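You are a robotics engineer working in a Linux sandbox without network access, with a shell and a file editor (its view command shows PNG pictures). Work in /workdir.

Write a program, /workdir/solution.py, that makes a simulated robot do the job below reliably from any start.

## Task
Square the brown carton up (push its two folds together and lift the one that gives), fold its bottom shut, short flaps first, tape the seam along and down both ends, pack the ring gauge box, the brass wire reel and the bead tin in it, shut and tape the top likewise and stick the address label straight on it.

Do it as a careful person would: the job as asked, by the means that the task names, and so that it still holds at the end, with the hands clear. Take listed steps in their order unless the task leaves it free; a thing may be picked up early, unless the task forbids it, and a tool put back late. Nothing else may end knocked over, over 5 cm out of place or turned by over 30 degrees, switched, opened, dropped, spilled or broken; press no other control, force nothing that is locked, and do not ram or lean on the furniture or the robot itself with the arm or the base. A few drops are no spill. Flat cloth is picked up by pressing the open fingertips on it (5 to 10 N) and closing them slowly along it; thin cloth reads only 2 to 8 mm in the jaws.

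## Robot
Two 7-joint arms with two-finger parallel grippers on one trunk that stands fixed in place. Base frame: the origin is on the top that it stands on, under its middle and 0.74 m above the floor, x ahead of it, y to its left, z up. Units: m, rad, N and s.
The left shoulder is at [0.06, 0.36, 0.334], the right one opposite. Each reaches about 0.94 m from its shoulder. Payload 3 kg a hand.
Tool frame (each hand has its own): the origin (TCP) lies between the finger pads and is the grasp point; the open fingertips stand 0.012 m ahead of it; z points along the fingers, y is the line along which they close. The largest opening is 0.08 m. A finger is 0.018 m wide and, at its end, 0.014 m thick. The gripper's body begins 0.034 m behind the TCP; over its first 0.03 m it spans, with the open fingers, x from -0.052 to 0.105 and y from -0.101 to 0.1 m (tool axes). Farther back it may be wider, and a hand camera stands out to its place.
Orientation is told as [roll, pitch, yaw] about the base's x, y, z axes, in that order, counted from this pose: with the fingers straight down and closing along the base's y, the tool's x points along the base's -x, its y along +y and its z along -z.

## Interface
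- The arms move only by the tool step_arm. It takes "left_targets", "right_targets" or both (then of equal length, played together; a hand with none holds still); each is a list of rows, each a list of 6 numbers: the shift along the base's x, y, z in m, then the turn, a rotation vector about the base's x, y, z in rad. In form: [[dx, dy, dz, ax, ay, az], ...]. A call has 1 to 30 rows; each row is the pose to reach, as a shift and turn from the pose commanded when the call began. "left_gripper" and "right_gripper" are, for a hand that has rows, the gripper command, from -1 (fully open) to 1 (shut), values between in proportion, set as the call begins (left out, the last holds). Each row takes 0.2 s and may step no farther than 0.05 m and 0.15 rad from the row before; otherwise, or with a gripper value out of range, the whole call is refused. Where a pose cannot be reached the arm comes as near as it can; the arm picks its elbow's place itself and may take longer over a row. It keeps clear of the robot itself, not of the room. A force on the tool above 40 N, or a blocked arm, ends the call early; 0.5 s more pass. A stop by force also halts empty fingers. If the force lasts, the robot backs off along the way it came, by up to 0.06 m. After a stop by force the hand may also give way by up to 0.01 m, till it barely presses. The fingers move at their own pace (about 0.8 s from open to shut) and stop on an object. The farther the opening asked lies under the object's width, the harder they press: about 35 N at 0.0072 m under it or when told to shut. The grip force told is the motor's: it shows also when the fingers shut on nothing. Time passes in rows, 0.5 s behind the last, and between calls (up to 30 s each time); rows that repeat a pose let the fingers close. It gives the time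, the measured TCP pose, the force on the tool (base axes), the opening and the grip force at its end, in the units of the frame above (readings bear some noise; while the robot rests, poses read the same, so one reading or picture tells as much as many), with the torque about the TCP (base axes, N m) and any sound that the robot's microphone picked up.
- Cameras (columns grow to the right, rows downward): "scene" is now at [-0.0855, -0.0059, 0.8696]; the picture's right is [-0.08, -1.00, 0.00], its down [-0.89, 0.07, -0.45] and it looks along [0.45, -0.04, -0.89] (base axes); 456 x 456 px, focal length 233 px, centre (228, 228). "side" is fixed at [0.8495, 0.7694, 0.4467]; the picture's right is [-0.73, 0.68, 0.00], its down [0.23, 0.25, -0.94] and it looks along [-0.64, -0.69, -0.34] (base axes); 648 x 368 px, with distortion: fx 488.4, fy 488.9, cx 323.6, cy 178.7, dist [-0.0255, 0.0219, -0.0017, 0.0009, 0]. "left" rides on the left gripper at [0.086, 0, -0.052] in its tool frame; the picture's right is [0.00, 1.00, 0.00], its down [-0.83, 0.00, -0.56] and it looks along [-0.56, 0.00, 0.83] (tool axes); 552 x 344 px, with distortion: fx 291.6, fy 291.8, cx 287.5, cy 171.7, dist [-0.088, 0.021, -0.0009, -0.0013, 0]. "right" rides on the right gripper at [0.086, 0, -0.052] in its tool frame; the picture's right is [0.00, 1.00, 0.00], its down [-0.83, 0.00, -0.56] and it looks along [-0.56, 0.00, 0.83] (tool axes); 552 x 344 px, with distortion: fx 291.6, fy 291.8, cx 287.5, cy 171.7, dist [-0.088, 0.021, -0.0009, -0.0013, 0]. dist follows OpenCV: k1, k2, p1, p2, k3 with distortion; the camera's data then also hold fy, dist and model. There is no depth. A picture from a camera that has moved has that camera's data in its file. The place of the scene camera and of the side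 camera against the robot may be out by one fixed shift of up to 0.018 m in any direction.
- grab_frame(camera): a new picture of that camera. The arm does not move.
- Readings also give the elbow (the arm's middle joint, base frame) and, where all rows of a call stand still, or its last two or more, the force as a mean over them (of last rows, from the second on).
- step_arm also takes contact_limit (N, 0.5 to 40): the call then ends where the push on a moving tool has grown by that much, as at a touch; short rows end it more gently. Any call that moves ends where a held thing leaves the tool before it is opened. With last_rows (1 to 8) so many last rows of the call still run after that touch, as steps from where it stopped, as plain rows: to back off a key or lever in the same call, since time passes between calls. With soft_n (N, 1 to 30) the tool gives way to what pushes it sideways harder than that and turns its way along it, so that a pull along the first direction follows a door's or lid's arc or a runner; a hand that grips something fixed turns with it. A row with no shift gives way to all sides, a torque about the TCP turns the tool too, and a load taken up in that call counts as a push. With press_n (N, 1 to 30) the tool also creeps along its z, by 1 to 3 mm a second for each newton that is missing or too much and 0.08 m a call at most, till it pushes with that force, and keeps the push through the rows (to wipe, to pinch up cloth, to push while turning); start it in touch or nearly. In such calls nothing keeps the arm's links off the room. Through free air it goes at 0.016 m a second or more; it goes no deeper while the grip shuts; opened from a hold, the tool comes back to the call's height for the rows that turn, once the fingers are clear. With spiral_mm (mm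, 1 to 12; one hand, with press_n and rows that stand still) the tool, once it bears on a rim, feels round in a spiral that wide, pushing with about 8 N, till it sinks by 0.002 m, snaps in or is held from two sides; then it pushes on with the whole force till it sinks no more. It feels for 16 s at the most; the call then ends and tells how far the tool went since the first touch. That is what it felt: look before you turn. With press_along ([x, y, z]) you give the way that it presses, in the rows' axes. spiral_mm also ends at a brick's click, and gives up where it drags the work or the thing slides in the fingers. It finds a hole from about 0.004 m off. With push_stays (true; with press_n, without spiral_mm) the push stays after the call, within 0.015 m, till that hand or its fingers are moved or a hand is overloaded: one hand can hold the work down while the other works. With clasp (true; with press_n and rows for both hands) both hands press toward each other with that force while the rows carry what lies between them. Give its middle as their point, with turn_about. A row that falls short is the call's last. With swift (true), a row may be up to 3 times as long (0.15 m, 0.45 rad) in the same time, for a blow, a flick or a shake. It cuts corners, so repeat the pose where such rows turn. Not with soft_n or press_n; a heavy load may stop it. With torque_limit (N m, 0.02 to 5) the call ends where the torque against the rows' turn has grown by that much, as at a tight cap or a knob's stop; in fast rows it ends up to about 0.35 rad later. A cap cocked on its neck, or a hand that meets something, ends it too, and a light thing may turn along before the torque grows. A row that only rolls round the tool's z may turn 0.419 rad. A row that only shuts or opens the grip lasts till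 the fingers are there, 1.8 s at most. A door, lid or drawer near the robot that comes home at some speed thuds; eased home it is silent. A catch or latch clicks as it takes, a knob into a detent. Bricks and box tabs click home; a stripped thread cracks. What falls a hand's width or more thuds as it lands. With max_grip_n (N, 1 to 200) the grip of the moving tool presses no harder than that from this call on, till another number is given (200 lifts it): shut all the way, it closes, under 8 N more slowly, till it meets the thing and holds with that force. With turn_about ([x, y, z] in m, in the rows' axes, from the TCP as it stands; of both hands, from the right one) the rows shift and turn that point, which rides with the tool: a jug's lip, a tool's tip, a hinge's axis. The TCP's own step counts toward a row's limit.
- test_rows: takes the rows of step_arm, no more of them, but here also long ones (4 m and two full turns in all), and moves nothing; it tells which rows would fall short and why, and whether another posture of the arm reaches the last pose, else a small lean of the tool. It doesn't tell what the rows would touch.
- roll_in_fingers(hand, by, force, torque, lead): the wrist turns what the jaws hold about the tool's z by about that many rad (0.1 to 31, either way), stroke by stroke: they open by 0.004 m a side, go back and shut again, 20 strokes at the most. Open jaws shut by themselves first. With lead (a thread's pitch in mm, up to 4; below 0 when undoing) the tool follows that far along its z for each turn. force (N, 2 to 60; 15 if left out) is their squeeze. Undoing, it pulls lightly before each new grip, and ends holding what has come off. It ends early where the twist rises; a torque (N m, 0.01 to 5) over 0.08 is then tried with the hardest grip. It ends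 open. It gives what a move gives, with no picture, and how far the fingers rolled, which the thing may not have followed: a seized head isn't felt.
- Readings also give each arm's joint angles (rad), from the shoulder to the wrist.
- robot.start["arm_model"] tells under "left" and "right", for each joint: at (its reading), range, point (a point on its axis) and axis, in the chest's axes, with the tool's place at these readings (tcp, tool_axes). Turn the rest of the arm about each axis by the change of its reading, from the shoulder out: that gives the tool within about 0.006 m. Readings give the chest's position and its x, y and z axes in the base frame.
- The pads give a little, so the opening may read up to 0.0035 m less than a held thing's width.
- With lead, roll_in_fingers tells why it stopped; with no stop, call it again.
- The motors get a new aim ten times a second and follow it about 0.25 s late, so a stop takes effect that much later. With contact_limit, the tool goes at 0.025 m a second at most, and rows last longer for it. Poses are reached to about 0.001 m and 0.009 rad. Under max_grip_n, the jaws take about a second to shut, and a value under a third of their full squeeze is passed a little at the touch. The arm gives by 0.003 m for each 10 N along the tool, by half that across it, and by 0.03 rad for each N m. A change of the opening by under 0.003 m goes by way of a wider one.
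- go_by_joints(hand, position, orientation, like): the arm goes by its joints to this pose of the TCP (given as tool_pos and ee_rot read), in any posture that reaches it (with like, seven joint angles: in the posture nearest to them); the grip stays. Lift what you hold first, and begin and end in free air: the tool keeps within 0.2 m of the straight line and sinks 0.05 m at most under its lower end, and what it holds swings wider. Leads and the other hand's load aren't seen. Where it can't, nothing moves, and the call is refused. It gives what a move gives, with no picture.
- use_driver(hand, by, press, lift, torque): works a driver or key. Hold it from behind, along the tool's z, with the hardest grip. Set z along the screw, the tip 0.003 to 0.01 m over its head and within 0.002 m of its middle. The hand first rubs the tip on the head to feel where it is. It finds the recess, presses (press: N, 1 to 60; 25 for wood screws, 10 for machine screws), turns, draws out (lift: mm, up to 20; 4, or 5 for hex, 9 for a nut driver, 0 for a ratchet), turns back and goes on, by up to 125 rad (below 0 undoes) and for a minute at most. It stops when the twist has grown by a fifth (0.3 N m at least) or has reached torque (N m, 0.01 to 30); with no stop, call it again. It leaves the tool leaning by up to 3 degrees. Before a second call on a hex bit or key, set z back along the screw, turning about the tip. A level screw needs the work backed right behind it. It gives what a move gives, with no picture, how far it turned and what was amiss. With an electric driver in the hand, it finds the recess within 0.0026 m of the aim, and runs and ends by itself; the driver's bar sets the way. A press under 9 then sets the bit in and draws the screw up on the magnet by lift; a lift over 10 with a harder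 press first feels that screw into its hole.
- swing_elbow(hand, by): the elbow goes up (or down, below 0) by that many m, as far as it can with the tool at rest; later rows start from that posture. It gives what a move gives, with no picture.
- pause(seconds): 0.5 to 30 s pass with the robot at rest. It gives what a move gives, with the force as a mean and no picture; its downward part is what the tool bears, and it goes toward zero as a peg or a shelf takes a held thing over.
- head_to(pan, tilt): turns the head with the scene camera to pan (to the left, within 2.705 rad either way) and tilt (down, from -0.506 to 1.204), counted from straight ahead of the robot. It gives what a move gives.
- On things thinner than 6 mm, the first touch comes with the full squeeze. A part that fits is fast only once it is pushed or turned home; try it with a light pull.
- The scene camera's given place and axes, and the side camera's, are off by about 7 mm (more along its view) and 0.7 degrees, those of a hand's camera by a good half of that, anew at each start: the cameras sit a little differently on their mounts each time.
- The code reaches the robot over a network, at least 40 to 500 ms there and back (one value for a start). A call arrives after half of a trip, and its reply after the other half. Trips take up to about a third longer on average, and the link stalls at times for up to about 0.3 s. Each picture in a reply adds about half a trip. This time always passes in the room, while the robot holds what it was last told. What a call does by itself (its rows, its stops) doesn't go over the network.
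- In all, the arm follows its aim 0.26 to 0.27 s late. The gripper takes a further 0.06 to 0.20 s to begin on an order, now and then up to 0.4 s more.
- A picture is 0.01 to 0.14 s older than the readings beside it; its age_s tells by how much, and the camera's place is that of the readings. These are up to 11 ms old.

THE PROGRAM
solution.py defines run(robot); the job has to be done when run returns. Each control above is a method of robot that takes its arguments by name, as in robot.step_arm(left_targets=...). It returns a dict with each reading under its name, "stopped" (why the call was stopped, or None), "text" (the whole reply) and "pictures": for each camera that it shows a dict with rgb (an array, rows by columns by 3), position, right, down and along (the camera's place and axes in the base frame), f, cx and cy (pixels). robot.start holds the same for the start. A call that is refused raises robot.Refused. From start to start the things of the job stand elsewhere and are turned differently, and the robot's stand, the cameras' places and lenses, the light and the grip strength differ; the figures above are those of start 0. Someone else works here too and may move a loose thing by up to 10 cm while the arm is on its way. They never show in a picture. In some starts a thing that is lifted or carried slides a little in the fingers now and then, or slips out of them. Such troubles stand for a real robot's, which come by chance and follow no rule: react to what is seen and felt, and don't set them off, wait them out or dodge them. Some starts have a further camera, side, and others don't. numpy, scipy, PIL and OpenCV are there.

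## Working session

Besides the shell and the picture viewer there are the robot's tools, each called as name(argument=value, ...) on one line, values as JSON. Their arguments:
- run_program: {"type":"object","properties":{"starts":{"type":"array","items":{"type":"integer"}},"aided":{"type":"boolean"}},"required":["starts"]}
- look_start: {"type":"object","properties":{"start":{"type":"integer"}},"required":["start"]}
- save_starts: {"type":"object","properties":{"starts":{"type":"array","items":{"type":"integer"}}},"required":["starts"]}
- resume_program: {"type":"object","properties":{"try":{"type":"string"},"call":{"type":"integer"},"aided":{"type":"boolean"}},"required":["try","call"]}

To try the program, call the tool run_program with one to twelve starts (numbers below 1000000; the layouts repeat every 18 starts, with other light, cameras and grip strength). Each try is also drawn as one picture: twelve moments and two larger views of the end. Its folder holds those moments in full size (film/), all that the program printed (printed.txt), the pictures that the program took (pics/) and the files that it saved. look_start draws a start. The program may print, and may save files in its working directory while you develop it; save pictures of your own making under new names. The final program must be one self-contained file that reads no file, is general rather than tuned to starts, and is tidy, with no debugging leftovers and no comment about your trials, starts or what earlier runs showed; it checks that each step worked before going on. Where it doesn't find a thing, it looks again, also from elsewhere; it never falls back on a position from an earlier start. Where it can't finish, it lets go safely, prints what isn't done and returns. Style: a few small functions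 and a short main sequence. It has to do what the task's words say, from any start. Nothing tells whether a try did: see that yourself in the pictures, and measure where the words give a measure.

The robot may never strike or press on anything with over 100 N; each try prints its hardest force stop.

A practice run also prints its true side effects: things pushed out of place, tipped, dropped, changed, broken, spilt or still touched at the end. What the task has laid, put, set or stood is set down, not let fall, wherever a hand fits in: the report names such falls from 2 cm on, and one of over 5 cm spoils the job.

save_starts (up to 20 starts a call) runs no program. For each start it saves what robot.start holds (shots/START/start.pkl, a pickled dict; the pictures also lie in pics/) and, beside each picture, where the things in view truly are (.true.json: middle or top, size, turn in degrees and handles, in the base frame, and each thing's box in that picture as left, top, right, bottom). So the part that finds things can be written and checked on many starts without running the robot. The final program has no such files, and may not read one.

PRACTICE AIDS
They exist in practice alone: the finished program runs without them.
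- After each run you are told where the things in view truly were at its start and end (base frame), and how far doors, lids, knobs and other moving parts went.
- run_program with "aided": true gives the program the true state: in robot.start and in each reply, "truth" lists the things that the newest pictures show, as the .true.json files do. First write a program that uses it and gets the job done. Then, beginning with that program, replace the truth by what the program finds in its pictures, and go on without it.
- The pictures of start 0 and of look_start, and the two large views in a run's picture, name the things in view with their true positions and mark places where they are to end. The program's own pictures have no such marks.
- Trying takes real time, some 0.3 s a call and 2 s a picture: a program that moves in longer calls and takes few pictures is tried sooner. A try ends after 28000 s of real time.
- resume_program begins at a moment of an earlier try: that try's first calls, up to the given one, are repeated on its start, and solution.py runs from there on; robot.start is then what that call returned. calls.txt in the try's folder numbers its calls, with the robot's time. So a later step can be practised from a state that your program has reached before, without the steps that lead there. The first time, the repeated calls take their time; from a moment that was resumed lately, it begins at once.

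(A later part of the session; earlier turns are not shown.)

```bash
cd /workdir; cat src/27_room.py src/30_square.py src/40_shut.py
```

```text
# ---------------------------------------------------------------- making room

def fingertips(x, y, z, turns, pitch=0):
    return [at(x, y, z + 0.011) @ rz(turn) @ tool(pitch=pitch) for turn in turns]


# The poses, in a thing's frame, by which a hand may slide it, best first, and the opening of the fingers.
HANDLES = {
    'flat carton': ([pose for x in (0, 0.04, -0.04) for y in (0.03, -0.04) for pose in fingertips(x, y, 0.012, [90])], OPEN),
    'shut carton': (fingertips(0, 0, UPRIGHT, range(0, 360, 90)), OPEN),
    'tape gun': (fingertips(0.105, -0.0534, 0.031, range(0, 360, 15), 30), 0.035),
    'tray': ([pose for x in (0, 0.01, -0.01) for y in (0, 0.01, -0.01) for pose in fingertips(x, y, -0.007, range(0, 360, 90))], 0),
    'leaflet': ([BOARD @ at(-0.03, -0.198) @ rx(90) @ DOWN], 0.04),
}


def best_handle(rig, hand, name, goal):
    handles, opening = HANDLES[name]
    items = [(rig.things[item], ITEMS[item]) for item in ITEMS if item in rig.things]

    def merit(pose):
        twist = abs(unwound(hand, pose)[6] - bearing(hand, pose) + 20 * SIDE[hand])
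        return min(clearance(pose, opening, items), 0.05) + 0.3 * min(elbow_room(hand, pose), 0.28) - max(twist, 45) / 5e4
    return max(handles, key=lambda handle: min(merit(rig.things[name] @ handle), merit(goal @ handle)))


def slide(rig, hand, name, goal):
    """Slides a thing over the table, pressing on it or, if it is the leaflet, pinching it."""
    for _ in range(5):
        looker = 'left' if rig.things.get(name, goal)[1, 3] > 0 else 'right'
        thing = look_at(rig, looker, name, 0.4)
        rig.homes.setdefault(name, thing)
        rig.park(looker)
        if name in ('tray', 'shut carton'):
            goal = at(*place(goal)) @ rz(heading(thing))
        distance, angle = apart(thing, goal)
        if distance < 0.012 and angle < 4:
            return thing
        handle = best_handle(rig, hand, name, goal)
        start, end = thing @ handle, goal @ handle
        rig.go(hand, raised(backed(start, 0.04), 0.13), backed(start, 0.025), grip=HANDLES[name][1])
        rig.go(hand, start, step=0.005)
        if name == 'leaflet':
            require(rig.grip(hand, 0) > 0.0003, 'the leaflet is not in the fingers')
            rig.go(hand, end, step=0.015, swing=3)
            rig.grip(hand, 0.03)
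        else:
            # A thing under the fingertips turns only while it slides, so a short way takes a detour.
            halfway = eased(hand, wound((unwound(hand, start) + unwound(hand, end)) / 2), np.clip(0.0025 * angle - distance / 2, 0, 0.04), 0)
            rig.go(hand, *[None] * 6, halfway, end, step=0.012, swing=3, press_n=16, press_along=[0, 0, -1])
        rig.go(hand, backed(end, 0.04), raised(backed(end, 0.04), 0.13))
        rig.park(hand)
        rig.things[name] = goal
    raise Trouble(f'the {name} does not slide to its place')


def settle(rig, edge):
    """Chooses where the carton is to stand and to lie, and gives where things that are in the way there are to go."""
    if edge is None:
        rig.left, rig.right = 'right', 'left'
        rig.spot, rig.bed = at(0.52, -0.09) @ rz(200), at(0.52, -0.14) @ rz(185)
        rig.last_place = at(0.28, -0.22)
        return {'leaflet': at(0.53, -0.76) @ rz(180), 'tape gun': at(0.34, -0.56, 0.029) @ rz(230)}
    rig.spot = at(min(0.288, edge[0, 3] - 0.089), 0.135) @ rz(-12)
    rig.bed = at(min(0.278, edge[0, 3] - 0.054), 0.135) @ rz(-12)
    return {}


def make_room(rig):
    """The hand on the gun's side will tape; if it is the right one, the carton's front has to face the robot."""
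    gun = rig.things['tape gun'] if 'tape gun' in rig.things else look_at(rig, 'left', 'tape gun', 0.4)
    edge, score = fit(rig.views, edge_model(), at(0.38), (0.2, 0, 0, 50, 0), 3000)
    require(gun[1, 3] < 0 or score > 0.3, "the table's edge is not to be seen")
    for name, goal in settle(rig, edge if gun[1, 3] > 0 else None).items():
        slide(rig, 'right', name, goal)


def put_back(rig):
    """Slides the carton out of the way, and what was moved to make room back to its place."""
    rig.homes.pop('flat carton', None)
    if rig.homes:
        rig.things.setdefault('shut carton', rig.box)
        slide(rig, rig.right, 'shut carton', rig.last_place)
    for name in [name for name in rig.homes if name != 'shut carton']:
        slide(rig, 'right', name, rig.homes[name])


# ---------------------------------------------------------------- squaring up
# The carton's frame lies on the table under the middle of its walls, with y along its long walls.
# While it lies, x points to the flaps by which it will be stood up.

NOTCH = 0.05


def against_left_fold(rig, shear):
    across = LONG / 2 + WIDE * cos(shear) + CARD * sin(shear) + 0.014
    return rig.box @ tool(0, across, max(0.018, WIDE * sin(shear) + 0.011 - shear / 8000), pitch=rig.either(27, 7), yaw=rig.either(0, 180))


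def astride_left_fold(rig, shear):
    """One finger pushes the fold, the other keeps the wall above from tipping up."""
    lean = np.interp(shear, [90, 135], [18, 2])
    depth = NOTCH * sin(lean)
    across = LONG / 2 + WIDE * cos(shear) + CARD * sin(shear) - depth * min(sin(lean), cos(shear) / sin(shear))
    height = 2 * CARD + WIDE * sin(shear) - depth - np.interp(shear, [70, 88, 115, 135], [0, 0.006, 0.004, 0])
    return rig.box @ tool(0, across, height, roll=-lean, pitch=rig.either(25, 7)) @ at(0.009, -NOTCH / 2, -0.012) @ rz(rig.either(0, 180))


def against_right_fold(rig, shear):
    """Shut fingers as a stop; as the wall comes up, the hand draws back and its body takes over."""
    across = min(-CARD * sin(shear), 0.056 * cos(shear) / sin(shear) - 0.046) - LONG / 2
    return rig.box @ tool(0, across - 0.009, 0.0143, yaw=90)


def come_down(rig, left, right, opening):
    """Sets the hands down just outside these poses at the two folds."""
    left, right = shifted(rig.box, left, y=0.012), shifted(rig.box, right, y=-0.012)
    rig.move([raised(left, 0.12)], [raised(right, 0.15)], grip={rig.left: opening, rig.right: 0})
    rig.posture(rig.left, raised(left, 0.12), 'left fold')
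    rig.posture(rig.right, raised(right, 0.15), 'right fold')
    rig.move([raised(left, 0.015)], [raised(right, 0.015)])
    rig.move([raised(left, 0.006)], [raised(right, 0.006)], step=0.004, contact_limit=8)
    rig.move([left], [right], step=0.001, contact_limit=6)
    require(apart(rig.pose(rig.right), right)[0] < 0.006, 'the fingers do not come down beside the folds')


def follow_folds(rig, at_left_fold, shears):
    rig.move([at_left_fold(rig, shear) for shear in shears], [against_right_fold(rig, shear) for shear in shears])


def give_way(rig):
    """Pushes the folds of the flat carton together and lifts the left one, which then gives."""
    left, right = against_left_fold(rig, FLAT.shear), against_right_fold(rig, FLAT.shear)
    come_down(rig, left, right, 0)
    rig.move([None] * 12, [None], clasp=True, press_n=20)
    rig.box = rig.box @ at(y=place(inv(rig.box) @ (rig.pose(rig.left) + rig.pose(rig.right) - left - right))[1] / 2)
    for shears, force in ((range(2, 15, 2), 20), (range(14, 27, 2), 10)):
        path = [against_left_fold(rig, shear) for shear in shears]
        offset = at(*(place(rig.aim(rig.left)) - place(path[0]))[:2])
        rig.move([offset @ pose for pose in path], [None], clasp=True, press_n=force)
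    follow_folds(rig, against_left_fold, [*range(29, 72, 3), *[72] * 12, *range(67, 21, -5)])
    rig.move(*[[shifted(rig.box, rig.pose(hand), 0, 0.01 * side, 0.1)] for hand, side in ((rig.left, 1), (rig.right, -1))])


def push_open(rig, first):
    """Opens the walls well past square, so that they spring back to square."""
    come_down(rig, astride_left_fold(rig, first), against_right_fold(rig, first), NOTCH)
    follow_folds(rig, astride_left_fold, range(first, 96, 3))
    rig.go(rig.right, rig.box @ tool(0.03, -0.185, 0.07, yaw=90), rig.box @ tool(0.16, -0.25, 0.22, yaw=60))
    rig.go(rig.left, *[astride_left_fold(rig, shear) for shear in range(98, 138, 3)], None)
    rig.call('pause', seconds=15)
    rig.go(rig.left, *[raised(astride_left_fold(rig, shear), 0.008) for shear in range(131, 82, -3)])
    rig.go(rig.left, raised(rig.pose(rig.left), 0.06))
    rig.park(*SIDE)


def square_up(rig):
    shear = FLAT.shear if rig.stages == [FLAT] else look_at_carton(rig).shear
    rig.stages = [Lying(shear) for shear in (FLAT.shear, 15, 30, 45, 60, 70, 80, 90)]
    if shear < 30:
        rig.box = slide(rig, rig.right, 'flat carton', rig.bed)
        give_way(rig)
    if shear < 90:
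        push_open(rig, max(shear, 28) - 7)
    require(look_at_carton(rig).shear == 90, 'the walls do not stand square')


def stand_up(rig):
    """Takes the lying carton by its upper long flap and stands it on its other end."""
    stage = look_at_carton(rig)
    if isinstance(stage, Standing):
        return
    rim = UPRIGHT if stage.taped else UPSIDE_DOWN
    grip, ready = [at(x, -0.05, z) @ rz(-10) @ tool(pitch=pitch, yaw=90)
                   for x, z, pitch in ((FLAP_TIP - 0.006, WIDE + 1.5 * CARD, 90), (FLAP_TIP + 0.04, WIDE + 0.07, rig.either(90, 45)))]
    start, end = rig.box @ grip, rig.spot @ at(WIDE / 2 + CARD, 0, rim - WALL / 2) @ ry(-90) @ grip
    rig.park(*SIDE)
    rig.go(rig.right, rig.box @ ready, grip=0.03)
    rig.posture(rig.right, rig.box @ ready, 'upper flap')
    rig.go(rig.right, backed(start, 0.04), start, step=0.015)
    require(rig.grip(rig.right, 0) > 0.0003, 'the upper flap is not in the fingers')
    rig.stages.append(Standing(rim, 0, 0, 0))
    path = [wound(unwound(rig.right, start) * (1 - part) + unwound(rig.right, end) * part) for part in np.linspace(0, 1, 10)]
    for pose, turned in zip(path, range(0, 91, 10)):
        pose[2, 3] = 0.025 + end[2, 3] * sin(turned) + start[2, 3] * cos(turned)
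    rig.go(rig.right, *path, raised(end, 0.008), step=0.025, swing=5)
    rig.go(rig.right, raised(end, -0.004), step=0.002, contact_limit=3)
    rig.grip(rig.right, 0.03)
    rig.go(rig.right, backed(rig.pose(rig.right), 0.06))
    rig.park(*SIDE)
    rig.box = rig.spot
    require(isinstance(look_at_carton(rig), Standing), 'the carton does not stand')
# ---------------------------------------------------------------- shutting and taping
# The frame of the standing carton lies on the table under its middle, with x forward and y along the seam.

ROLLER = 0.012
ON_GUN = tool(0.182, -0.0255, 0, pitch=25)
ON_ROLLER = at(0, -0.0067) @ ON_GUN
GUN_UPRIGHT = ry(-90) @ rx(180)
GUN_CARRIED = {'left': tool(0.55, 0.5, 0.22, pitch=25, yaw=-20), 'right': tool(0.38, -0.62, 0.25, roll=20, yaw=-100)}
GUN_TURNED = {'left': tool(0.5, 0.45, 0.33, pitch=25, yaw=-170), 'right': tool(0.45, -0.5, 0.38, roll=10, pitch=-20, yaw=25)}


def shifted(box, pose, x=0.0, y=0.0, z=0.0):
    """The pose, shifted along the carton's axes."""
    return at(*box[:3, :3] @ (x, y, z)) @ pose


def on_flap(outward, hinge, angle, lever, turn, opening=0.0):
    """The fingertips against the outside of a flap that is folded in by that angle."""
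    along, normal = Z * cos(angle) - outward * sin(angle), outward * cos(angle) + Z * sin(angle)
    return touching(hinge + lever * along + CARD * normal, normal, turn, opening)


def fold_short_flaps(rig, box, rim):
    """Bends both short flaps in at once, past level, since they spring back."""
    def move(steps):
        rig.follow({hand: [box @ at(x, side * y, z) @ on_flap(side * Y, np.array([-0.017, side * LONG / 2, rim - CARD]), angle, 0.035, tool(roll=-38 * side, pitch=23))
                           for angle, x, y, z in steps] for hand, side in SIDE.items()}, grip=0)

    box, ahead = box @ rz(rig.either(0, 180)), rig.either(0.08, 0)
    move([(0, ahead, 0.04, 0.06), (0, 0.75 * ahead, 0.03, 0), (0, 0, 0.012, 0)])
    move([(angle, 0, 0, 0) for angle in (*range(0, 126, 5), *[125] * 8, *range(115, 54, -15))] + [(55, ahead / 4, 0.02, 0.06), (55, ahead, 0.03, 0.09)])


def fold_long_flaps(rig, box, flaps):
    """Folds the front flap and the back flap down; the right hand stays on the seam."""
    def front(angle):
        pitch = np.interp(angle, [-70, 0], [rig.either(70, 32), 32])
        lever = np.interp(angle, [0, 45], [0.058, 0.052]) + 0.009 * np.clip(6 * cos(angle + pitch), -1, 1)
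        return box @ on_flap(X, np.array([WIDE / 2, 0.055, rim]), angle, lever, tool(pitch=pitch, yaw=180), 0.05)

    def back(angle):
        crosswise = tool(roll=10, pitch=np.interp(angle, [25, 86], [12, 0]), yaw=90)
        return pushed @ on_flap(-X, np.array([-WIDE / 2, -0.082, rim]), angle, 0.06, crosswise, 0.016)

    rim, first = flaps.rim, min(flaps.front, 15) - 14
    pushed = box @ at(-0.004 * (rim == UPSIDE_DOWN))
    hold, aside = box @ tool(-0.036, 0, rim + 0.006, pitch=-6), box @ tool(-0.035, -0.07, rim + 0.1, pitch=-6)
    ready = shifted(box, front(first), rig.either(0.06, 0.02), 0, 0.08)
    down, up = ([raised(hold, 0.03), hold], [raised(hold, 0.03), aside]) if first < 0 else ([aside], [aside])
    rig.move([box @ tool(rig.either(0.24, 0.1), 0.25, rim + 0.2, pitch=25), ready],
             [None, raised(hold, 0.1)], grip={rig.left: 0.05, rig.right: OPEN})
    rig.posture(rig.left, ready, 'front flap')
    rig.posture(rig.right, raised(hold, 0.1), 'short flaps')
    rig.move([raised(ready, -0.08), front(first)], down, step=0.012)
    rig.go(rig.left, *[front(angle) for angle in np.arange(68, first, -4)[::-1]])
    rig.go(rig.right, *up, step=0.025)
    rig.go(rig.left, *[front(angle) for angle in range(72, 89, 4)])
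    rig.go(rig.right, raised(back(-22), 0.05), grip=0.016)
    rig.posture(rig.right, raised(back(-22), 0.05), 'back flap')
    rig.press(rig.left, 22)
    seam = pushed @ touching((0, -0.082, rim + CARD + 0.002), Z, tool(roll=10, yaw=90))
    rig.go(rig.right, *[back(angle) for angle in range(-22, 87, 4)], seam, step=0.01)
    rig.press(rig.right, 20)
    rig.go(rig.left, shifted(box, rig.pose(rig.left), 0.03, 0.03, 0.08), box @ viewpoint(Z * rim, 0.3, roll=-38, pitch=rig.either(14, -6), yaw=-80), grip=OPEN)
    flaps = recognise(rig, [rig.view(rig.left)], [flaps] if flaps.taped else [Standing(rim, *angles, 90) for angles in ((90, 90), (90, 47), (47, 90))])
    require(flaps and flaps.front == flaps.back, 'the long flaps are not held down')


def take_gun(rig):
    rig.park(rig.left)
    grip = close_in(rig, rig.left, 'tape gun', 0.38, lambda gun: [eased(rig.left, gun @ ON_GUN, 0.08, 0.12), backed(gun @ ON_GUN, 0.06)], OPEN) @ ON_GUN
    rig.go(rig.left, grip, step=0.015)
    require(0.012 < rig.grip(rig.left, 0) < 0.03, 'the tape gun is not in the fingers')
    rig.held[rig.left] = 'tape gun'
    rig.taken.setdefault(rig.left, grip)
    rig.go(rig.left, eased(rig.left, grip, 0.01, 0.02), eased(rig.left, grip, 0.05, 0.1), GUN_CARRIED[rig.left])


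def fetch_gun(rig):
    take_gun(rig)
    rig.posture(rig.left, GUN_CARRIED[rig.left], 'taping')
    rig.go(rig.left, GUN_TURNED[rig.left])


def put_down(rig, hand):
    """Sets the held thing down where the hand took it."""
    grip = rig.taken[hand]
    rig.go(hand, eased(hand, grip, 0.05, 0.1), eased(hand, grip, 0.01, 0.03), raised(grip, 0.015))
    rig.go(hand, raised(grip, -0.008), step=0.002, contact_limit=4)
    rig.grip(hand, min(rig.opening(hand) + 0.025, OPEN))
    del rig.held[hand]
    rig.go(hand, backed(grip, 0.05), eased(hand, grip, 0.08, 0.16))


def return_gun(rig):
    if rig.left not in rig.held:
        take_gun(rig)
    else:
        rig.go(rig.left, GUN_TURNED[rig.left], GUN_CARRIED[rig.left])
        rig.posture(rig.left, GUN_CARRIED[rig.left], 'gun back')
    put_down(rig, rig.left)
    rig.things['tape gun'] = rig.taken[rig.left] @ inv(ON_GUN)


def tape_seam(rig, box, rim):
    """Rolls the gun up the left end, along the seam and down the right end, and cuts the tape there."""
    top = rim + 0.002
    level = top + ROLLER

    def gun(y, z, lean):
        return box @ at(0, y, z) @ rx(lean) @ GUN_UPRIGHT @ ON_ROLLER

    def roller():
        return place(inv(box) @ rig.aim(rig.left) @ inv(ON_ROLLER))[1:]

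    def roll(points, toward, force=8, **options):
        along = box[:3, :3] @ toward
        rig.go(rig.left, *[gun(*point) for point in points], step=0.005, swing=2.5, press_n=force, press_along=along.tolist(), **options)
        return roller()

    def line(start, end):
        return np.linspace(start, end, 12)

    rig.go(rig.left, gun(0.2, top + 0.02, -10), gun(0.175, top - 0.04, -42), gun(0.145, top - 0.058, -48))
    require(not rig.go(rig.left, gun(0.1, top - 0.058, -48), step=0.002, contact_limit=3), 'the roller does not meet the carton')
    y, z = roller()
    near, far = y - ROLLER + 0.002, y - ROLLER - LONG - 2 * CARD
    roll([(y, z, -48)] * 12 + [(y, top - 0.002, -48)], -Y, 9)
    rig.go(rig.left, *[gun(near + 0.013 * cos(a), top + 0.015 * sin(a), min(a / 6 - 48, -36)) for a in range(10, 111, 20)], step=0.004)
    y, z = roll([(near - 0.005, level + 0.002, -36)] * 6, -Z)
    roll(line((y, z, -36), (0.045, z, -15)), -Z, push_stays=True)
    hold_back_flap(rig, box, top)
    y, z = roller()
    y, z = roll(line((y, z, -15), (-0.03, z, 20)), -Z)
    roll(line((y, z, 20), (far + 0.003, z, 62)), -Z)
    rig.go(rig.left, *[gun(far - 0.015 * sin(a), top + 0.013 * cos(a), 61 + a / 10) for a in range(10, 111, 20)], step=0.004)
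    y, z = roller()
    y, z = roll([(y, z, 73)] * 15 + [(y, top - 0.064, 73)], Y, 9)
    roll([*line((y, z, 73), (y, z, 45)), *line((y, z, 45), (y - 0.016, z, 25))], Y, 6)
    rig.go(rig.left, gun(-0.16, z, 25), step=0.01)
    rig.go(rig.left, gun(-0.17, top + 0.05, 25), shifted(box, gun(-0.1, top + 0.06, 10), 0.12), shifted(box, gun(0.2, top + 0.04, 0), 0.1))
    rig.go(rig.right, raised(rig.pose(rig.right), 0.04), box @ tool(0.05, -0.04, rim + 0.12), box @ tool(0.2, -0.25, rim + 0.15))


def hold_back_flap(rig, box, top):
    """Takes the right hand off the seam, out of the gun's way, and holds the carton down by its back flap."""
    hold = box @ touching((-0.066, -0.032, top + 0.005), Z, tool(pitch=-26))
    rig.go(rig.right, shifted(box, rig.pose(rig.right), 0, -0.02, 0.04), box @ tool(-0.02, -0.1, top + 0.06), grip=OPEN)
    rig.posture(rig.right, box @ tool(-0.02, -0.1, top + 0.06), 'beside the gun')
    rig.go(rig.right, box @ tool(-0.06, -0.07, top + 0.055, pitch=-14), raised(hold, 0.025), hold)
    rig.press(rig.right, 20)


def tape_shows(view, box, rim, side):
    """Whether the view shows tape, redder than the card beside it, down that end and along that half of the seam."""
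    def redness(across, stretch):
        return np.median(view.tones(box, [(x, side * y, z) for x in across for y, z in np.linspace(*stretch, 5)])[:, :2].sum(axis=1))
    down = [[(LONG / 2 + CARD, rim - depth), (LONG / 2 + CARD, rim - depth - 0.012)] for depth in (0.012, 0.024, 0.036)]
    along = [[(y, rim), (y + 0.02, rim)] for y in (0, 0.02, 0.04, 0.06, 0.08)]
    return all(redness((-0.01, 0, 0.01), stretch) - redness((-0.05, -0.04, 0.04, 0.05), stretch) > 0.13 for stretch in down + along)


def shut_and_tape(rig):
    flaps = look_at_carton(rig)
    rim = flaps.rim
    if flaps.front <= 0:
        rig.stages.append(flaps._replace(short=62))
        fold_short_flaps(rig, rig.box, rim)
        flaps = look_at_carton(rig)
        require(flaps.short > 0, 'the short flaps are not folded in')
    rig.stages += [Standing(rim, 47, 0, 85), Standing(rim, 47, 47, 85)]
    fold_long_flaps(rig, rig.box, flaps)
    require(attempt(rig, fetch_gun, [rig.left]), 'the tape gun is not in the hand')
    rig.stages = [Standing(rim, 47, 47, 85), Standing(rim, 90, 90, 90, True)]
    tape_seam(rig, rig.box, rim)
    require(attempt(rig, return_gun, [rig.left]), 'the tape gun is not back in its place')
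    rig.park(*SIDE)
    require(look_at_carton(rig, roll=40).taped and all(tape_shows(rig.views[hand], rig.box, rim, side)
                                                      for hand, side in ((rig.left, 1), (rig.right, -1))),
            'the tape does not cover the seam and both ends')
```

```bash
cd /workdir; cat src/50_turn.py src/60_pack.py src/70_label.py src/90_main.py
```

```text
# ---------------------------------------------------------------- turning over

def lay_down(rig):
    """Clasps the upside-down carton by its ends and lays it on its back wall."""
    def hands(frame, half_span):
        return [frame @ at(0.058, side * half_span, 0.138) @ ry(rig.either(110, 45)) @ tool(roll=-20 * side, yaw=-90 * side) for side in (1, -1)]

    def move(frames, half_span, **options):
        return rig.move(*zip(*[hands(frame, half_span) for frame in frames]), **options)

    def turned(angle, x, z):
        return rig.bed @ at(x, 0, z) @ ry(-angle) @ at(z=WALL / 2 - UPSIDE_DOWN)

    if isinstance(look_at_carton(rig), Lying):
        return
    box, lying, ahead = rig.box, turned(90, 0, WIDE / 2 + CARD), rig.either(0.12, 0)
    rig.park(*SIDE)
    move([box @ at(ahead, 0, 0.14)], 0.17, grip=0.034)
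    for hand, pose, purpose in zip((rig.left, rig.right), hands(box @ at(0.8 * ahead, 0, 0.04), 0.15), ('left end', 'right end')):
        rig.posture(hand, pose, purpose)
    move([box @ at(ahead / 2), box], 0.135, step=0.02)
    move([box], 0.126)
    rig.stages.append(Lying(90, True))
    rig.move([None] * 8, [None], clasp=True, press_n=10)
    half_span = np.linalg.norm(place(rig.aim(rig.left)) - place(rig.aim(rig.right))) / 2
    turning = [turned(angle, 0.03, 0.15) for angle in (10, 30, 50, 70, 90)]
    move([raised(box, 0.02), *turning, raised(lying, 0.009)], half_span, clasp=True, press_n=10, step=0.02, swing=5)
    move([raised(lying, 0.001)], half_span, step=0.002)
    move([lying], 0.14)
    move([turned(90, 0.08, 0.19)], 0.16)
    rig.park(*SIDE)
    rig.box = rig.bed
    require(isinstance(look_at_carton(rig), Lying), 'the carton does not lie on its side')


def splay_front_flap(rig):
    """Holds the carton by its back flap and bends the front flap far out, so that a hand fits in."""
    def inside(angle):
        pitch = np.interp(angle, [-120, -60, 0], [35, 10, 5])
        along, normal = Z * cos(angle) - X * sin(angle), -X * cos(angle) - Z * sin(angle)
        return box @ touching(np.array([WIDE / 2, 0.045, UPRIGHT]) + 0.058 * along, normal, tool(pitch=pitch, yaw=180), 0.04)

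    if look_at_carton(rig).front < 0:
        return
    box = rig.box
    grip = box @ tool(-WIDE / 2 - CARD / 2, -0.05, UPRIGHT + FLAP - 0.006, roll=10, yaw=90)
    rig.park(*SIDE)
    rig.go(rig.right, backed(grip, 0.08), grip=0.03)
    rig.go(rig.right, grip, step=0.015)
    require(rig.grip(rig.right, 0) > 0.0003, 'the back flap is not in the fingers')
    rig.press(rig.right, 15)
    rig.stages.append(Standing(UPRIGHT, SPLAY, 0, 0))
    rig.go(rig.left, shifted(box, inside(10), 0.08, 0.08, 0.12), raised(inside(10), 0.05), grip=0.04)
    rig.go(rig.left, *[inside(angle) for angle in range(10, -129, -6)], step=0.012)
    rig.call('pause', seconds=8)
    rig.go(rig.left, *[inside(angle) for angle in range(-120, -49, 10)], shifted(box, inside(-50), 0.04, 0.04, 0.1))
    rig.grip(rig.right, 0.03)
    rig.go(rig.right, backed(grip, 0.06))
    rig.park(*SIDE)
    require(look_at_carton(rig).front < 0, 'the front flap does not stay out')


# ---------------------------------------------------------------- packing
# The hand fits only into the carton's middle, so the box goes on the floor there and the round things on the box.

PLACES = {'ring gauge box': (0.033, 0.047, 19), 'bead tin': (0.046, 0.059, 20), 'brass wire reel': (-0.007, 0.057, 7)}


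def grip_on(rig, name):
    """The best way to take a thing: clear of its neighbours, within reach, and leaned as it will be set down."""
    item, (length, width, height) = rig.things[name], ITEMS[name]
    obstacles = [(rig.things[other], ITEMS[other]) for other in ITEMS if other != name and other in rig.things]
    obstacles += [(rig.box, (WIDE + 0.01, LONG + 0.01, 0.37)), (rig.things['address label'], (0.13, 0.11, 0.01))]
    turns = range(-90, 150, 15) if length == width else [(heading(item) + 90) % 180 - 90 + half for half in (0, 180)]
    grips = [(at(*place(item)[:2], 0.004 + height) @ rz(turn) @ tool((width - length) * 0.3, pitch=pitch), turn, pitch)
             for turn in turns for pitch in (8, 14, 20, 26, 32, 38)]

    def merit(choice):
        pose, turn, pitch = choice
        room = min(clearance(way, width + 0.016, obstacles) for way in (pose, backed(pose, 0.05)))
        return min(room, 0.012) + 0.3 * min(elbow_room('right', pose), 0.27) - abs(pitch - PLACES[name][2]) / 5e3 - abs(turn - 60) / 5e4
    return max(grips, key=merit)[0]


def see_items(rig, wanted):
    """Finds the things that are still to be packed, on the tray or near it."""
    tray = place(rig.things['tray'] if 'tray' in rig.things else search(rig, 'right', 'tray'))
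    rig.go('right', over(tray, 0.4, 'right'), grip=OPEN)
    view = rig.view('right')
    for name in set(ITEMS) - rig.packed:
        rig.things[name] = at(*tray[:2], MODELS[name][1])
        if not glance(rig, view, name, 0.18):
            del rig.things[name]
    if wanted not in rig.things:
        look_at(rig, 'right', wanted, 0.35)


def pick(rig, name):
    width = ITEMS[name][1]
    for _ in range(5):
        see_items(rig, name)
        grip = grip_on(rig, name)
        rig.go('right', eased('right', backed(grip, 0.08), 0.04, 0.12), backed(grip, 0.08))
        if not stays(rig, 'right', name):
            continue
        grip = grip_on(rig, name)
        rig.go('right', backed(grip, 0.04), grip=width + 0.016)
        if rig.go('right', grip, step=0.004, contact_limit=5) and abs(rig.grip('right', 0) - width) < 0.006:
            rig.held['right'], rig.taken['right'] = name, grip
            rig.go('right', backed(grip, 0.04), eased('right', backed(grip, 0.04), 0.05, 0.17))
            return
        rig.grip('right', width + 0.02)
        rig.go('right', backed(rig.pose('right'), 0.08))
    raise Trouble(f'the {name} is not in the fingers')


def in_carton(rig, name, height):
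    """The right hand at that height over a thing's place in the carton; it just fits between the carton's ends."""
    x, _, pitch = PLACES[name]
    return rig.box @ at(x, -0.003, height) @ rx(-3) @ rz(180) @ tool(pitch=pitch)


def stow(rig, name):
    height = PLACES[name][1]
    rig.go('right', in_carton(rig, name, 0.24), in_carton(rig, name, 0.17))
    require(rig.go('right', in_carton(rig, name, height + 0.02), step=0.005, contact_limit=6), 'the hand does not go into the carton')
    rig.go('right', in_carton(rig, name, height), step=0.002, contact_limit=3)
    rig.grip('right', ITEMS[name][1] + 0.014)
    del rig.held['right']
    rig.go('right', in_carton(rig, name, 0.17), step=0.02)


def is_packed(rig, name):
    rig.go('right', in_carton(rig, name, 0.24))
    return fit([rig.view('right')], MODELS[name][0], rig.box @ at(z=0.035), (0.06, 0.09, 0.016, 180, 0), 8000)[1] > FOUND


def pack(rig):
    look_at_carton(rig)
    rig.park('left')
    for name in ITEMS:
        if name not in rig.packed and not ('right' in rig.taken and is_packed(rig, name)):
            pick(rig, name)
            stow(rig, name)
            require(is_packed(rig, name), f'the {name} is not in the carton')
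        rig.things.pop(name, None)
        rig.packed.add(name)
    rig.park(*SIDE)


# ---------------------------------------------------------------- the label
# Its frame lies in its middle, with x toward the end that stands out of the feeder.

def on_label(label, x, z):
    """The right hand, pinching the label's end."""
    return label @ tool(x, 0, z, pitch=50, yaw=90) @ ry(45)


def take_label(rig):
    label = close_in(rig, rig.right, 'address label', 0.3, lambda seen: [on_label(seen, 0.15, 0.11), on_label(seen, 0.09, 0.014)], 0.04)
    rig.go(rig.right, on_label(label, 0.049, 0.014), step=0.008)
    rig.grip(rig.right, 0)
    rig.go(rig.right, on_label(label, 0.055, 0.03), on_label(label, 0.075, 0.06), step=0.004)
    rig.go(rig.right, on_label(label, 0.12, 0.16), step=0.02)


def stick_label(rig):
    """Lays the label on the front flap with the right hand and presses it on with the left, from its free end."""
    def finger(x, z):
        return goal @ touching((x, 0, z), Z, tool(pitch=-18, roll=-29))

    goal = rig.box @ at(0.033, -0.02, UPRIGHT) @ rz(-90)
    rig.go(rig.left, shifted(rig.box, finger(-0.045, 0.08), 0.03, 0.16, 0.1), grip=0)
    take_label(rig)
    rig.go(rig.right, on_label(goal, 0.05, 0.16), on_label(goal, 0.016, 0.1), step=0.02, swing=5)
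    hanging = goal @ at(0.016, 0, 0.1) @ ry(-51) @ at(-0.055)
    require(fit([rig.view(rig.left)], label_model(False), hanging, (0.02, 0.02, 0.02, 15, 0), 4000)[1] > FOUND, 'the label is not in the fingers')
    rig.go(rig.right, on_label(goal, 0.016, 0.087), on_label(goal, 0.032, 0.065), on_label(goal, 0.042, 0.045), step=0.004)
    rig.go(rig.left, shifted(rig.box, finger(-0.08, 0.06), 0.05), finger(-0.05, 0.025), finger(-0.045, 0.008), finger(-0.045, 0.003))
    rig.press(rig.left, 10)
    rig.grip(rig.right, 0.01)
    rig.go(rig.right, on_label(goal, 0.075, 0.04), step=0.003)
    rig.go(rig.right, rig.box @ viewpoint((0.033, -0.02, UPRIGHT), 0.33, roll=47, pitch=rig.either(20, 0)))
    for x in (-0.025, -0.005, 0.015, 0.032, 0.048):
        rig.go(rig.left, raised(rig.pose(rig.left), 0.012), finger(x, 0.012), finger(x, 0.003))
        rig.press(rig.left, 10)
    rig.go(rig.left, shifted(rig.box, finger(-0.045, 0.08), 0.03, 0.16, 0.1))
    label, score = fit([rig.view(rig.right)], label_model(False), goal, (0.04, 0.04, 0, 25, 0), 4000)
    rig.park(*SIDE)
    if score < FOUND or apart(label, goal)[1] > 6:
        print('the label does not lie straight on the carton')


# ---------------------------------------------------------------- the job

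def let_go(rig, hands):
    """Sets down what the hands hold, draws them back and parks them."""
    for hand in hands:
        if hand not in rig.held:
            rig.grip(hand, min(rig.opening(hand) + 0.016, OPEN))
        clear = backed(rig.pose(hand), 0.05)
        with suppress(Trouble):
            rig.go(hand, clear, raised(clear, max(0.3 - clear[2, 3], 0.03)), step=0.015)
    for hand in hands:
        if rig.held.get(hand) == 'tape gun':
            return_gun(rig)
        elif hand in rig.held:
            put_down(rig, hand)
        rig.park(hand)


def attempt(rig, step, hands=('right', 'left')):
    """Does a step; after a trouble the hands let go and the step starts again with a new look."""
    for _ in range(4):
        try:
            step(rig)
            return True
        except (Trouble, rig.robot.Refused) as trouble:
            print(f'{step.__name__}: {trouble}')
        for order in (hands, hands[::-1], hands):
            try:
                let_go(rig, order)
                break
            except (Trouble, rig.robot.Refused) as trouble:
                print(f'letting go: {trouble}')
    return False


STEPS = [survey, make_room, square_up, stand_up, shut_and_tape, lay_down, stand_up, splay_front_flap, pack, shut_and_tape, stick_label, put_back]


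def run(robot):
    rig = Rig(robot)
    for done, step in enumerate(STEPS):
        if not attempt(rig, step):
            print('not done:', ', '.join(step.__name__.replace('_', ' ') for step in STEPS[done:]))
            return
    print('the carton is packed, taped and labelled')
```

```bash
cd /workdir; cat dev/scen.py; cat dev/rows.py; cat dev/v.sh; cat dev/mk.py
```

```text
"""scen.py LAYOUTS phases [-o] [-a] [=frozen] [spot=x,y,yaw] [bed=x,y,yaw] [lean=a]: checks (or optimises) the postures"""
from plan import *
EDGE={11:(.372,0),12:(.372,0),16:(.372,0),13:(.322,0),3:(.75,0),4:(.75,8),5:(.344,43)}
GUN={0:(0.0675,0.559,10),2:(0.062,0.641,-10),6:(0.016,0.56,10),11:(0.037,0.641,-9.5),12:(0.016,0.56,10),16:(0.037,0.641,-9.5),13:(-0.04,0.595,1),3:(0.283,-0.605,190),4:(0.289,-0.597,177),5:(-0.369,0.433,45)}
GUNPTS = np.array([(0, 0, 0, 1), (.04, -.03, 0, 1), (.105, -.053, 0, 1), (.2, -.026, 0, 1), (.28, -.026, 0, 1)]); GUNRAD = np.array([.02, .03, .056, .016, .016])
def record(k, phases, G=None, over={}):
    G = G or program(); at, rz = G['at'], G['rz']; f = Ideal(G); f.rig = rig = G['Rig'](f); T = layout(k); fr = lambda n: at(*T[n]['centre']) @ rz(T[n]['yaw'])
    G['Rig'].view = lambda s, h: None
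    if not hasattr(G['Rig'], 'p0'): G['Rig'].p0 = G['Rig'].posture
    def posture(s, h, pose, purpose): f.purpose = purpose; s.p0(h, pose, purpose)
    G['Rig'].posture = posture
    g = GUN.get(k, GUN[0]); known = {'tape gun': at(*g[:2], .029) @ rz(g[2]), 'address label': fr('address label') @ rz(-90), **{n: fr(n) for n in G['ITEMS']}}
    known['tray'] = at(*np.mean([known[n][:2, 3] for n in G['ITEMS']], axis=0), .012) @ rz(T['bead tin']['yaw']); c = T.get('brown carton', {'centre': [.25, .135], 'yaw': 90} if k != 3 else {'centre': [.096, -.185], 'yaw': -90})
    known['flat carton'] = at(*c['centre'][:2]) @ rz(c['yaw'] - 90)
    if k in (3, 4): known['leaflet'] = at(*T['carton leaflet']['centre'][:2]) @ rz(T['carton leaflet']['yaw'] - 90)
    rig.things = dict(known); f.rows[0]['things'] = dict(known)
    def glance(rig, view, name, reach=0):
        if name in G['ITEMS']: rig.things[name] = rig.things['tray'] @ np.linalg.inv(known['tray']) @ known[name]
        return True
    G.update(require=lambda c, m: None, glance=glance, fit=lambda v, m, guess, *a: (guess, 1.0), tape_shows=lambda *a: True); G.setdefault('is_packed0', G['is_packed']); G.setdefault('stow0', G['stow'])
    G['is_packed'] = lambda rig, n: G['is_packed0'](rig, n) and 'right' in rig.taken and rig.held.get('last') == n
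    G['stow'] = lambda rig, n: (G['stow0'](rig, n), rig.held.update(last=n))
    G['recognise'] = lambda rig, v, st: st[0] if st[0][1:3] == (90, 90) else st[-1]; G['attempt'] = lambda rig, f, *a: f(rig) or True
    d, yaw = EDGE.get(k, (.422, 0)); E = rz(yaw) @ at(d); aside = G['settle'](rig, None if k in (3, 4) else E); rig.views = []
    for n in list(aside):
        if n in over: aside[n] = at(*over[n][:2], known[n][2, 3]) @ rz(over[n][2])
    over = {n: v for n, v in over.items() if n not in aside}; G['settle'] = lambda *a: aside
    if not {'make', 'all'} & set(phases): rig.homes = {n: known[n] for n in aside}; rig.things.update(aside); f.rows[0]['things'] = dict(rig.things)
    for n, v in over.items():
        if n in ('spot', 'bed'): setattr(rig, n, at(*v[:2]) @ rz(v[2]))
        elif n.isupper(): G[n] = v[0] if len(v) == 1 else v
        elif n == 'var': pass
        elif n == 'swap': rig.left, rig.right = ('right', 'left') if v[0] else ('left', 'right')
        else: rig.things[n] = at(*v[:2], known[n][2, 3]) @ rz(v[2])
    if 'var' in over:
        V = np.diag([(1, 1, 1, 1), (1, -1, 1, 1), (-1, -1, 1, 1), (-1, 1, 1, 1)][int(over['var'][0])]); rig.spot, rig.bed = rig.spot @ V, rig.bed @ V; rig.left, rig.right = ('left', 'right') if rig.spot[1, 1] > 0 else ('right', 'left')
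        pr = lambda P: P @ np.diag([1, np.sign(np.linalg.det(P)), 1, 1]); u0, p1, a0 = G['unwound'], G['Rig'].posture, G['apart']
        G['unwound'] = lambda h, P: u0(h, pr(P)); G['Rig'].posture = lambda s, h, P, n: p1(s, h, pr(P), n); G['apart'] = lambda a, b: a0(pr(a), pr(b))
    S, L, U, R = G['Standing'], G['Lying'], G['UPSIDE_DOWN'], G['UPRIGHT']
    first = {'square': G['FLAT'], 'stand': L(90), 'shut': S(U, 0, 0, 0), 'lay': S(U, 90, 90, 90, True), 'stand2': L(90, True), 'splay': S(R, 0, 0, 0), 'pack': S(R, G['SPLAY'], 0, 0), 'shut2': S(R, G['SPLAY'], 0, 0)}
    steps = G['STEPS']; steps = {x.__name__.split('_')[0] + ('2' if x in steps[:i] else ''): x for i, x in enumerate(steps)}
    def tape(rig, rim):
        b = rig.box; P = b @ at(0, .2, rim + .02) @ G['rx'](-10) @ G['GUN_UPRIGHT'] @ G['ON_ROLLER']; rig.held[rig.left] = 'tape gun'
        rig.posture(rig.right, b @ G['touching']((0, -.082, rim + .006), G['Z'], G['tool'](roll=10, yaw=90)), 'back flap'); rig.posture(rig.left, P, 'taping'); G['tape_seam'](rig, b, rim)
    extra = {'tape': lambda r: tape(r, U), 'tape2': lambda r: tape(r, R), 'short': lambda r: G['fold_short_flaps'](r, r.box, U), 'short2': lambda r: G['fold_short_flaps'](r, r.box, R),
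             'long': lambda r: G['fold_long_flaps'](r, r.box, S(U, 0, 0, 62)), 'long2': lambda r: G['fold_long_flaps'](r, r.box, S(R, G['SPLAY'], 0, 62))}
    first.update(tape=S(U, 90, 90, 90, True), long=S(U, 0, 0, 62), short=S(U, 0, 0, 0)); names = list(steps)[1:]; steps.update(extra)
    for p in (names if phases == ['all'] else phases):
        rig.stages = [first.get(p, S(R, 90, 90, 90, True))]; rig.box = rig.bed if len(rig.stages[0]) == 2 else rig.spot; steps[p](rig)
    feeder = known['address label'] @ at(-.026, 0, -.0375); LOW = np.r_[MOV, HAND]
    def env(r, h, C):
        def gap(frame, size, i=MOV): return boxgap(C[:, i], RAD[i], frame, size).min(1)
        st = set(r['stack']); g = [gap(E @ at(-1, 0, -.05), (2, 3, .1)), gap(feeder, (.12, .12, .075), MOV if 'take_label' in st else LOW)]
        g.append(gap(r['things']['tray'] @ at(z=.005), (.15, .15, .035)))
        if k in (3, 4):
            g.append(gap(E @ at(.5, 0, .5), (1, 3, 3), LOW)); g.append(gap(at(0, -1.5, .5), (3, 1, 3), LOW))
            g.append(gap(r['things']['leaflet'] @ G['BOARD'], (.325, .42, .004), MOV if 'slide' in st and {'make_room', 'put_back'} & st else LOW))
        if r['held'].get(h) == 'tape gun' and 'tape_seam' in st:
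            gp = (r['P'][h] @ np.linalg.inv(G['ON_GUN']) @ GUNPTS.T).T[:, :3]; u = [boxgap(gp, GUNRAD, feeder, (.12, .12, .075)).min(), gaps(gp, GUNRAD, POLE[:, :3], POLE[:, 3]).min()]
            u += [(np.hypot(*(gp[:, :2] - (.06, y)).T) - GUNRAD - .08).min() for y in (.36, -.36)] + [boxgap(gp, GUNRAD, E @ at(.5, 0, .5), (1, 3, 3)).min()] * (k in (3, 4)); g.append(0 * g[0] + min(u) + .01)
        for o in HANDS:
            if r['held'].get(o) == 'tape gun':
                gp = (r['P'][o] @ np.linalg.inv(G['ON_GUN']) @ GUNPTS.T).T[:, :3]; i = idx('l2', 'l3', 'l4', 'l5', 'l5b') if o == h else MOV; g.append(gaps(C[:, i], RAD[i], gp, GUNRAD).min((-1, -2)))
        if 'put_back' in st and 'shut carton' in r['things']: g.append(.01 + gap(r['things']['shut carton'] @ at(z=.05), (.16, .22, .105), LOW))
        if r['stages'] and {'pack', 'shut_and_tape'} & st:
            H = r['stages'][0].rim + (.075 if 'tape_seam' not in st else 0); g.append(.015 + gap(r['box'] @ at(z=H / 2), (.16, .22, H)))
        return np.min(g, 0)
    return f, env
def overrides(): return {a.split('=')[0].replace('_', ' '): [float(x) for x in a.split('=')[1].split(',')] for a in sys.argv[1:] if '=' in a[1:]}
if __name__ == '__main__':
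    ks = sys.argv[1].split(','); plans = []
    for k in ks:
        f, env = record(int(k), sys.argv[2].split(','), over=overrides()); plans.append(Plan(f.rows, f.posts, env, '-o' not in sys.argv))
    if '-o' in sys.argv:
        out = optimise(plans, start_free=True)
        for key, like in out.items(): print(*key, like.tolist())
        if '-w' in sys.argv:
            import re; s = open('/workdir/src/10_core.py').read(); P = program()['POSTURES']
            for (name, h), like in out.items():
                v = list(P[name]); v[f.rig.left != 'left'] = [float(x) + 0 for x in like]; s = re.sub(rf"    '{name}': \(.*", f"    '{name}': {tuple(v)},".replace('-0.0,', '0.0,'), s)
            open('/workdir/src/10_core.py', 'w').write(s)
    for k, p in zip(ks, plans): print(k, 'total %.1f' % p.report('-a' in sys.argv, k))
import sys; sys.path.insert(0,'/workdir/dev')
from scen import *
k=int(sys.argv[1]); f, env = record(k, sys.argv[2].split(','), over=overrides()); p=Plan(f.rows,f.posts,env,True)
for st in p.S:
    if st.name==sys.argv[3].replace('_',' ') and (len(sys.argv)<5 or '=' in sys.argv[4] or st.h[0]==sys.argv[4]):
        m={**{k:v[st.i] for k,v in st.m.items()}, **between(st.C[st.i], p.other(st))}
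        n=max(1,len(st.w)//int(__import__('os').environ.get('N',14)))
        for t in range(0,len(st.w),n):
          if '-a' in sys.argv or any(soft(v[t:t+n].min(),*GOOD[k])>.55 for k,v in m.items()): print(st.w[t].split(':')[1] if ':' in st.w[t] else '', f.rows[st.t0+t]['P'][st.h][:3,3].round(3), st.Q[st.i,t].round(1), ' '.join(f'{k}={v[t:t+n].min():.2f}' for k,v in m.items() if soft(v[t:t+n].min(),*GOOD[k])>.3))
# v.sh layout phase "vars" extra...
k=$1; p=$2; vs=$3; shift 3
for v in $vs; do echo "$p var=$v: $(python scen.py $k $p -o var=$v "$@" | grep -E "^$k " | sed -E 's/\[[^]]*\]//; s/jump=[0-9.]*//; s/@[a-z_]*:/@/g' | cut -d' ' -f2- | awk '/=|total|DEAD/' | tr -s ' \n' ' ' | cut -c1-330)"; done
"""mk.py [first last memrun memphase] -> solution.py with dev hook ; mk.py final -> plain"""
import sys,glob,pickle
a=sys.argv[1:]; src=''.join(open(f).read() for f in sorted(glob.glob('/workdir/src/*.py')))
if a[:1]!=['final']:
    until=max([int(x[1:]) for x in a if x[0]=='@'],default=0); a=[x for x in a if x[0]!='@']
    fake=tuple(x for x in a if x.startswith('see_')); a=[None if x=='-' else x for x in a if x not in fake]+[None]*4; mem=None
    if a[2]:
        d=glob.glob(f'/workdir/runs/{a[2]}*')[0]; mem=f'{d}/mem_{a[3] or a[0]}.pkl'; print('resume',d.split('/')[-1],until or pickle.load(open(mem,'rb'))['n'])
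    src+=f"\nimport sys; sys.path.insert(0,'/workdir/dev'); import aid\nrun=aid.wrap(globals(),{a[0]!r},{a[1]!r},{mem!r},{fake!r},{until})\n"
open('/workdir/solution.py','w').write(src); compile(src,'s','exec')
```

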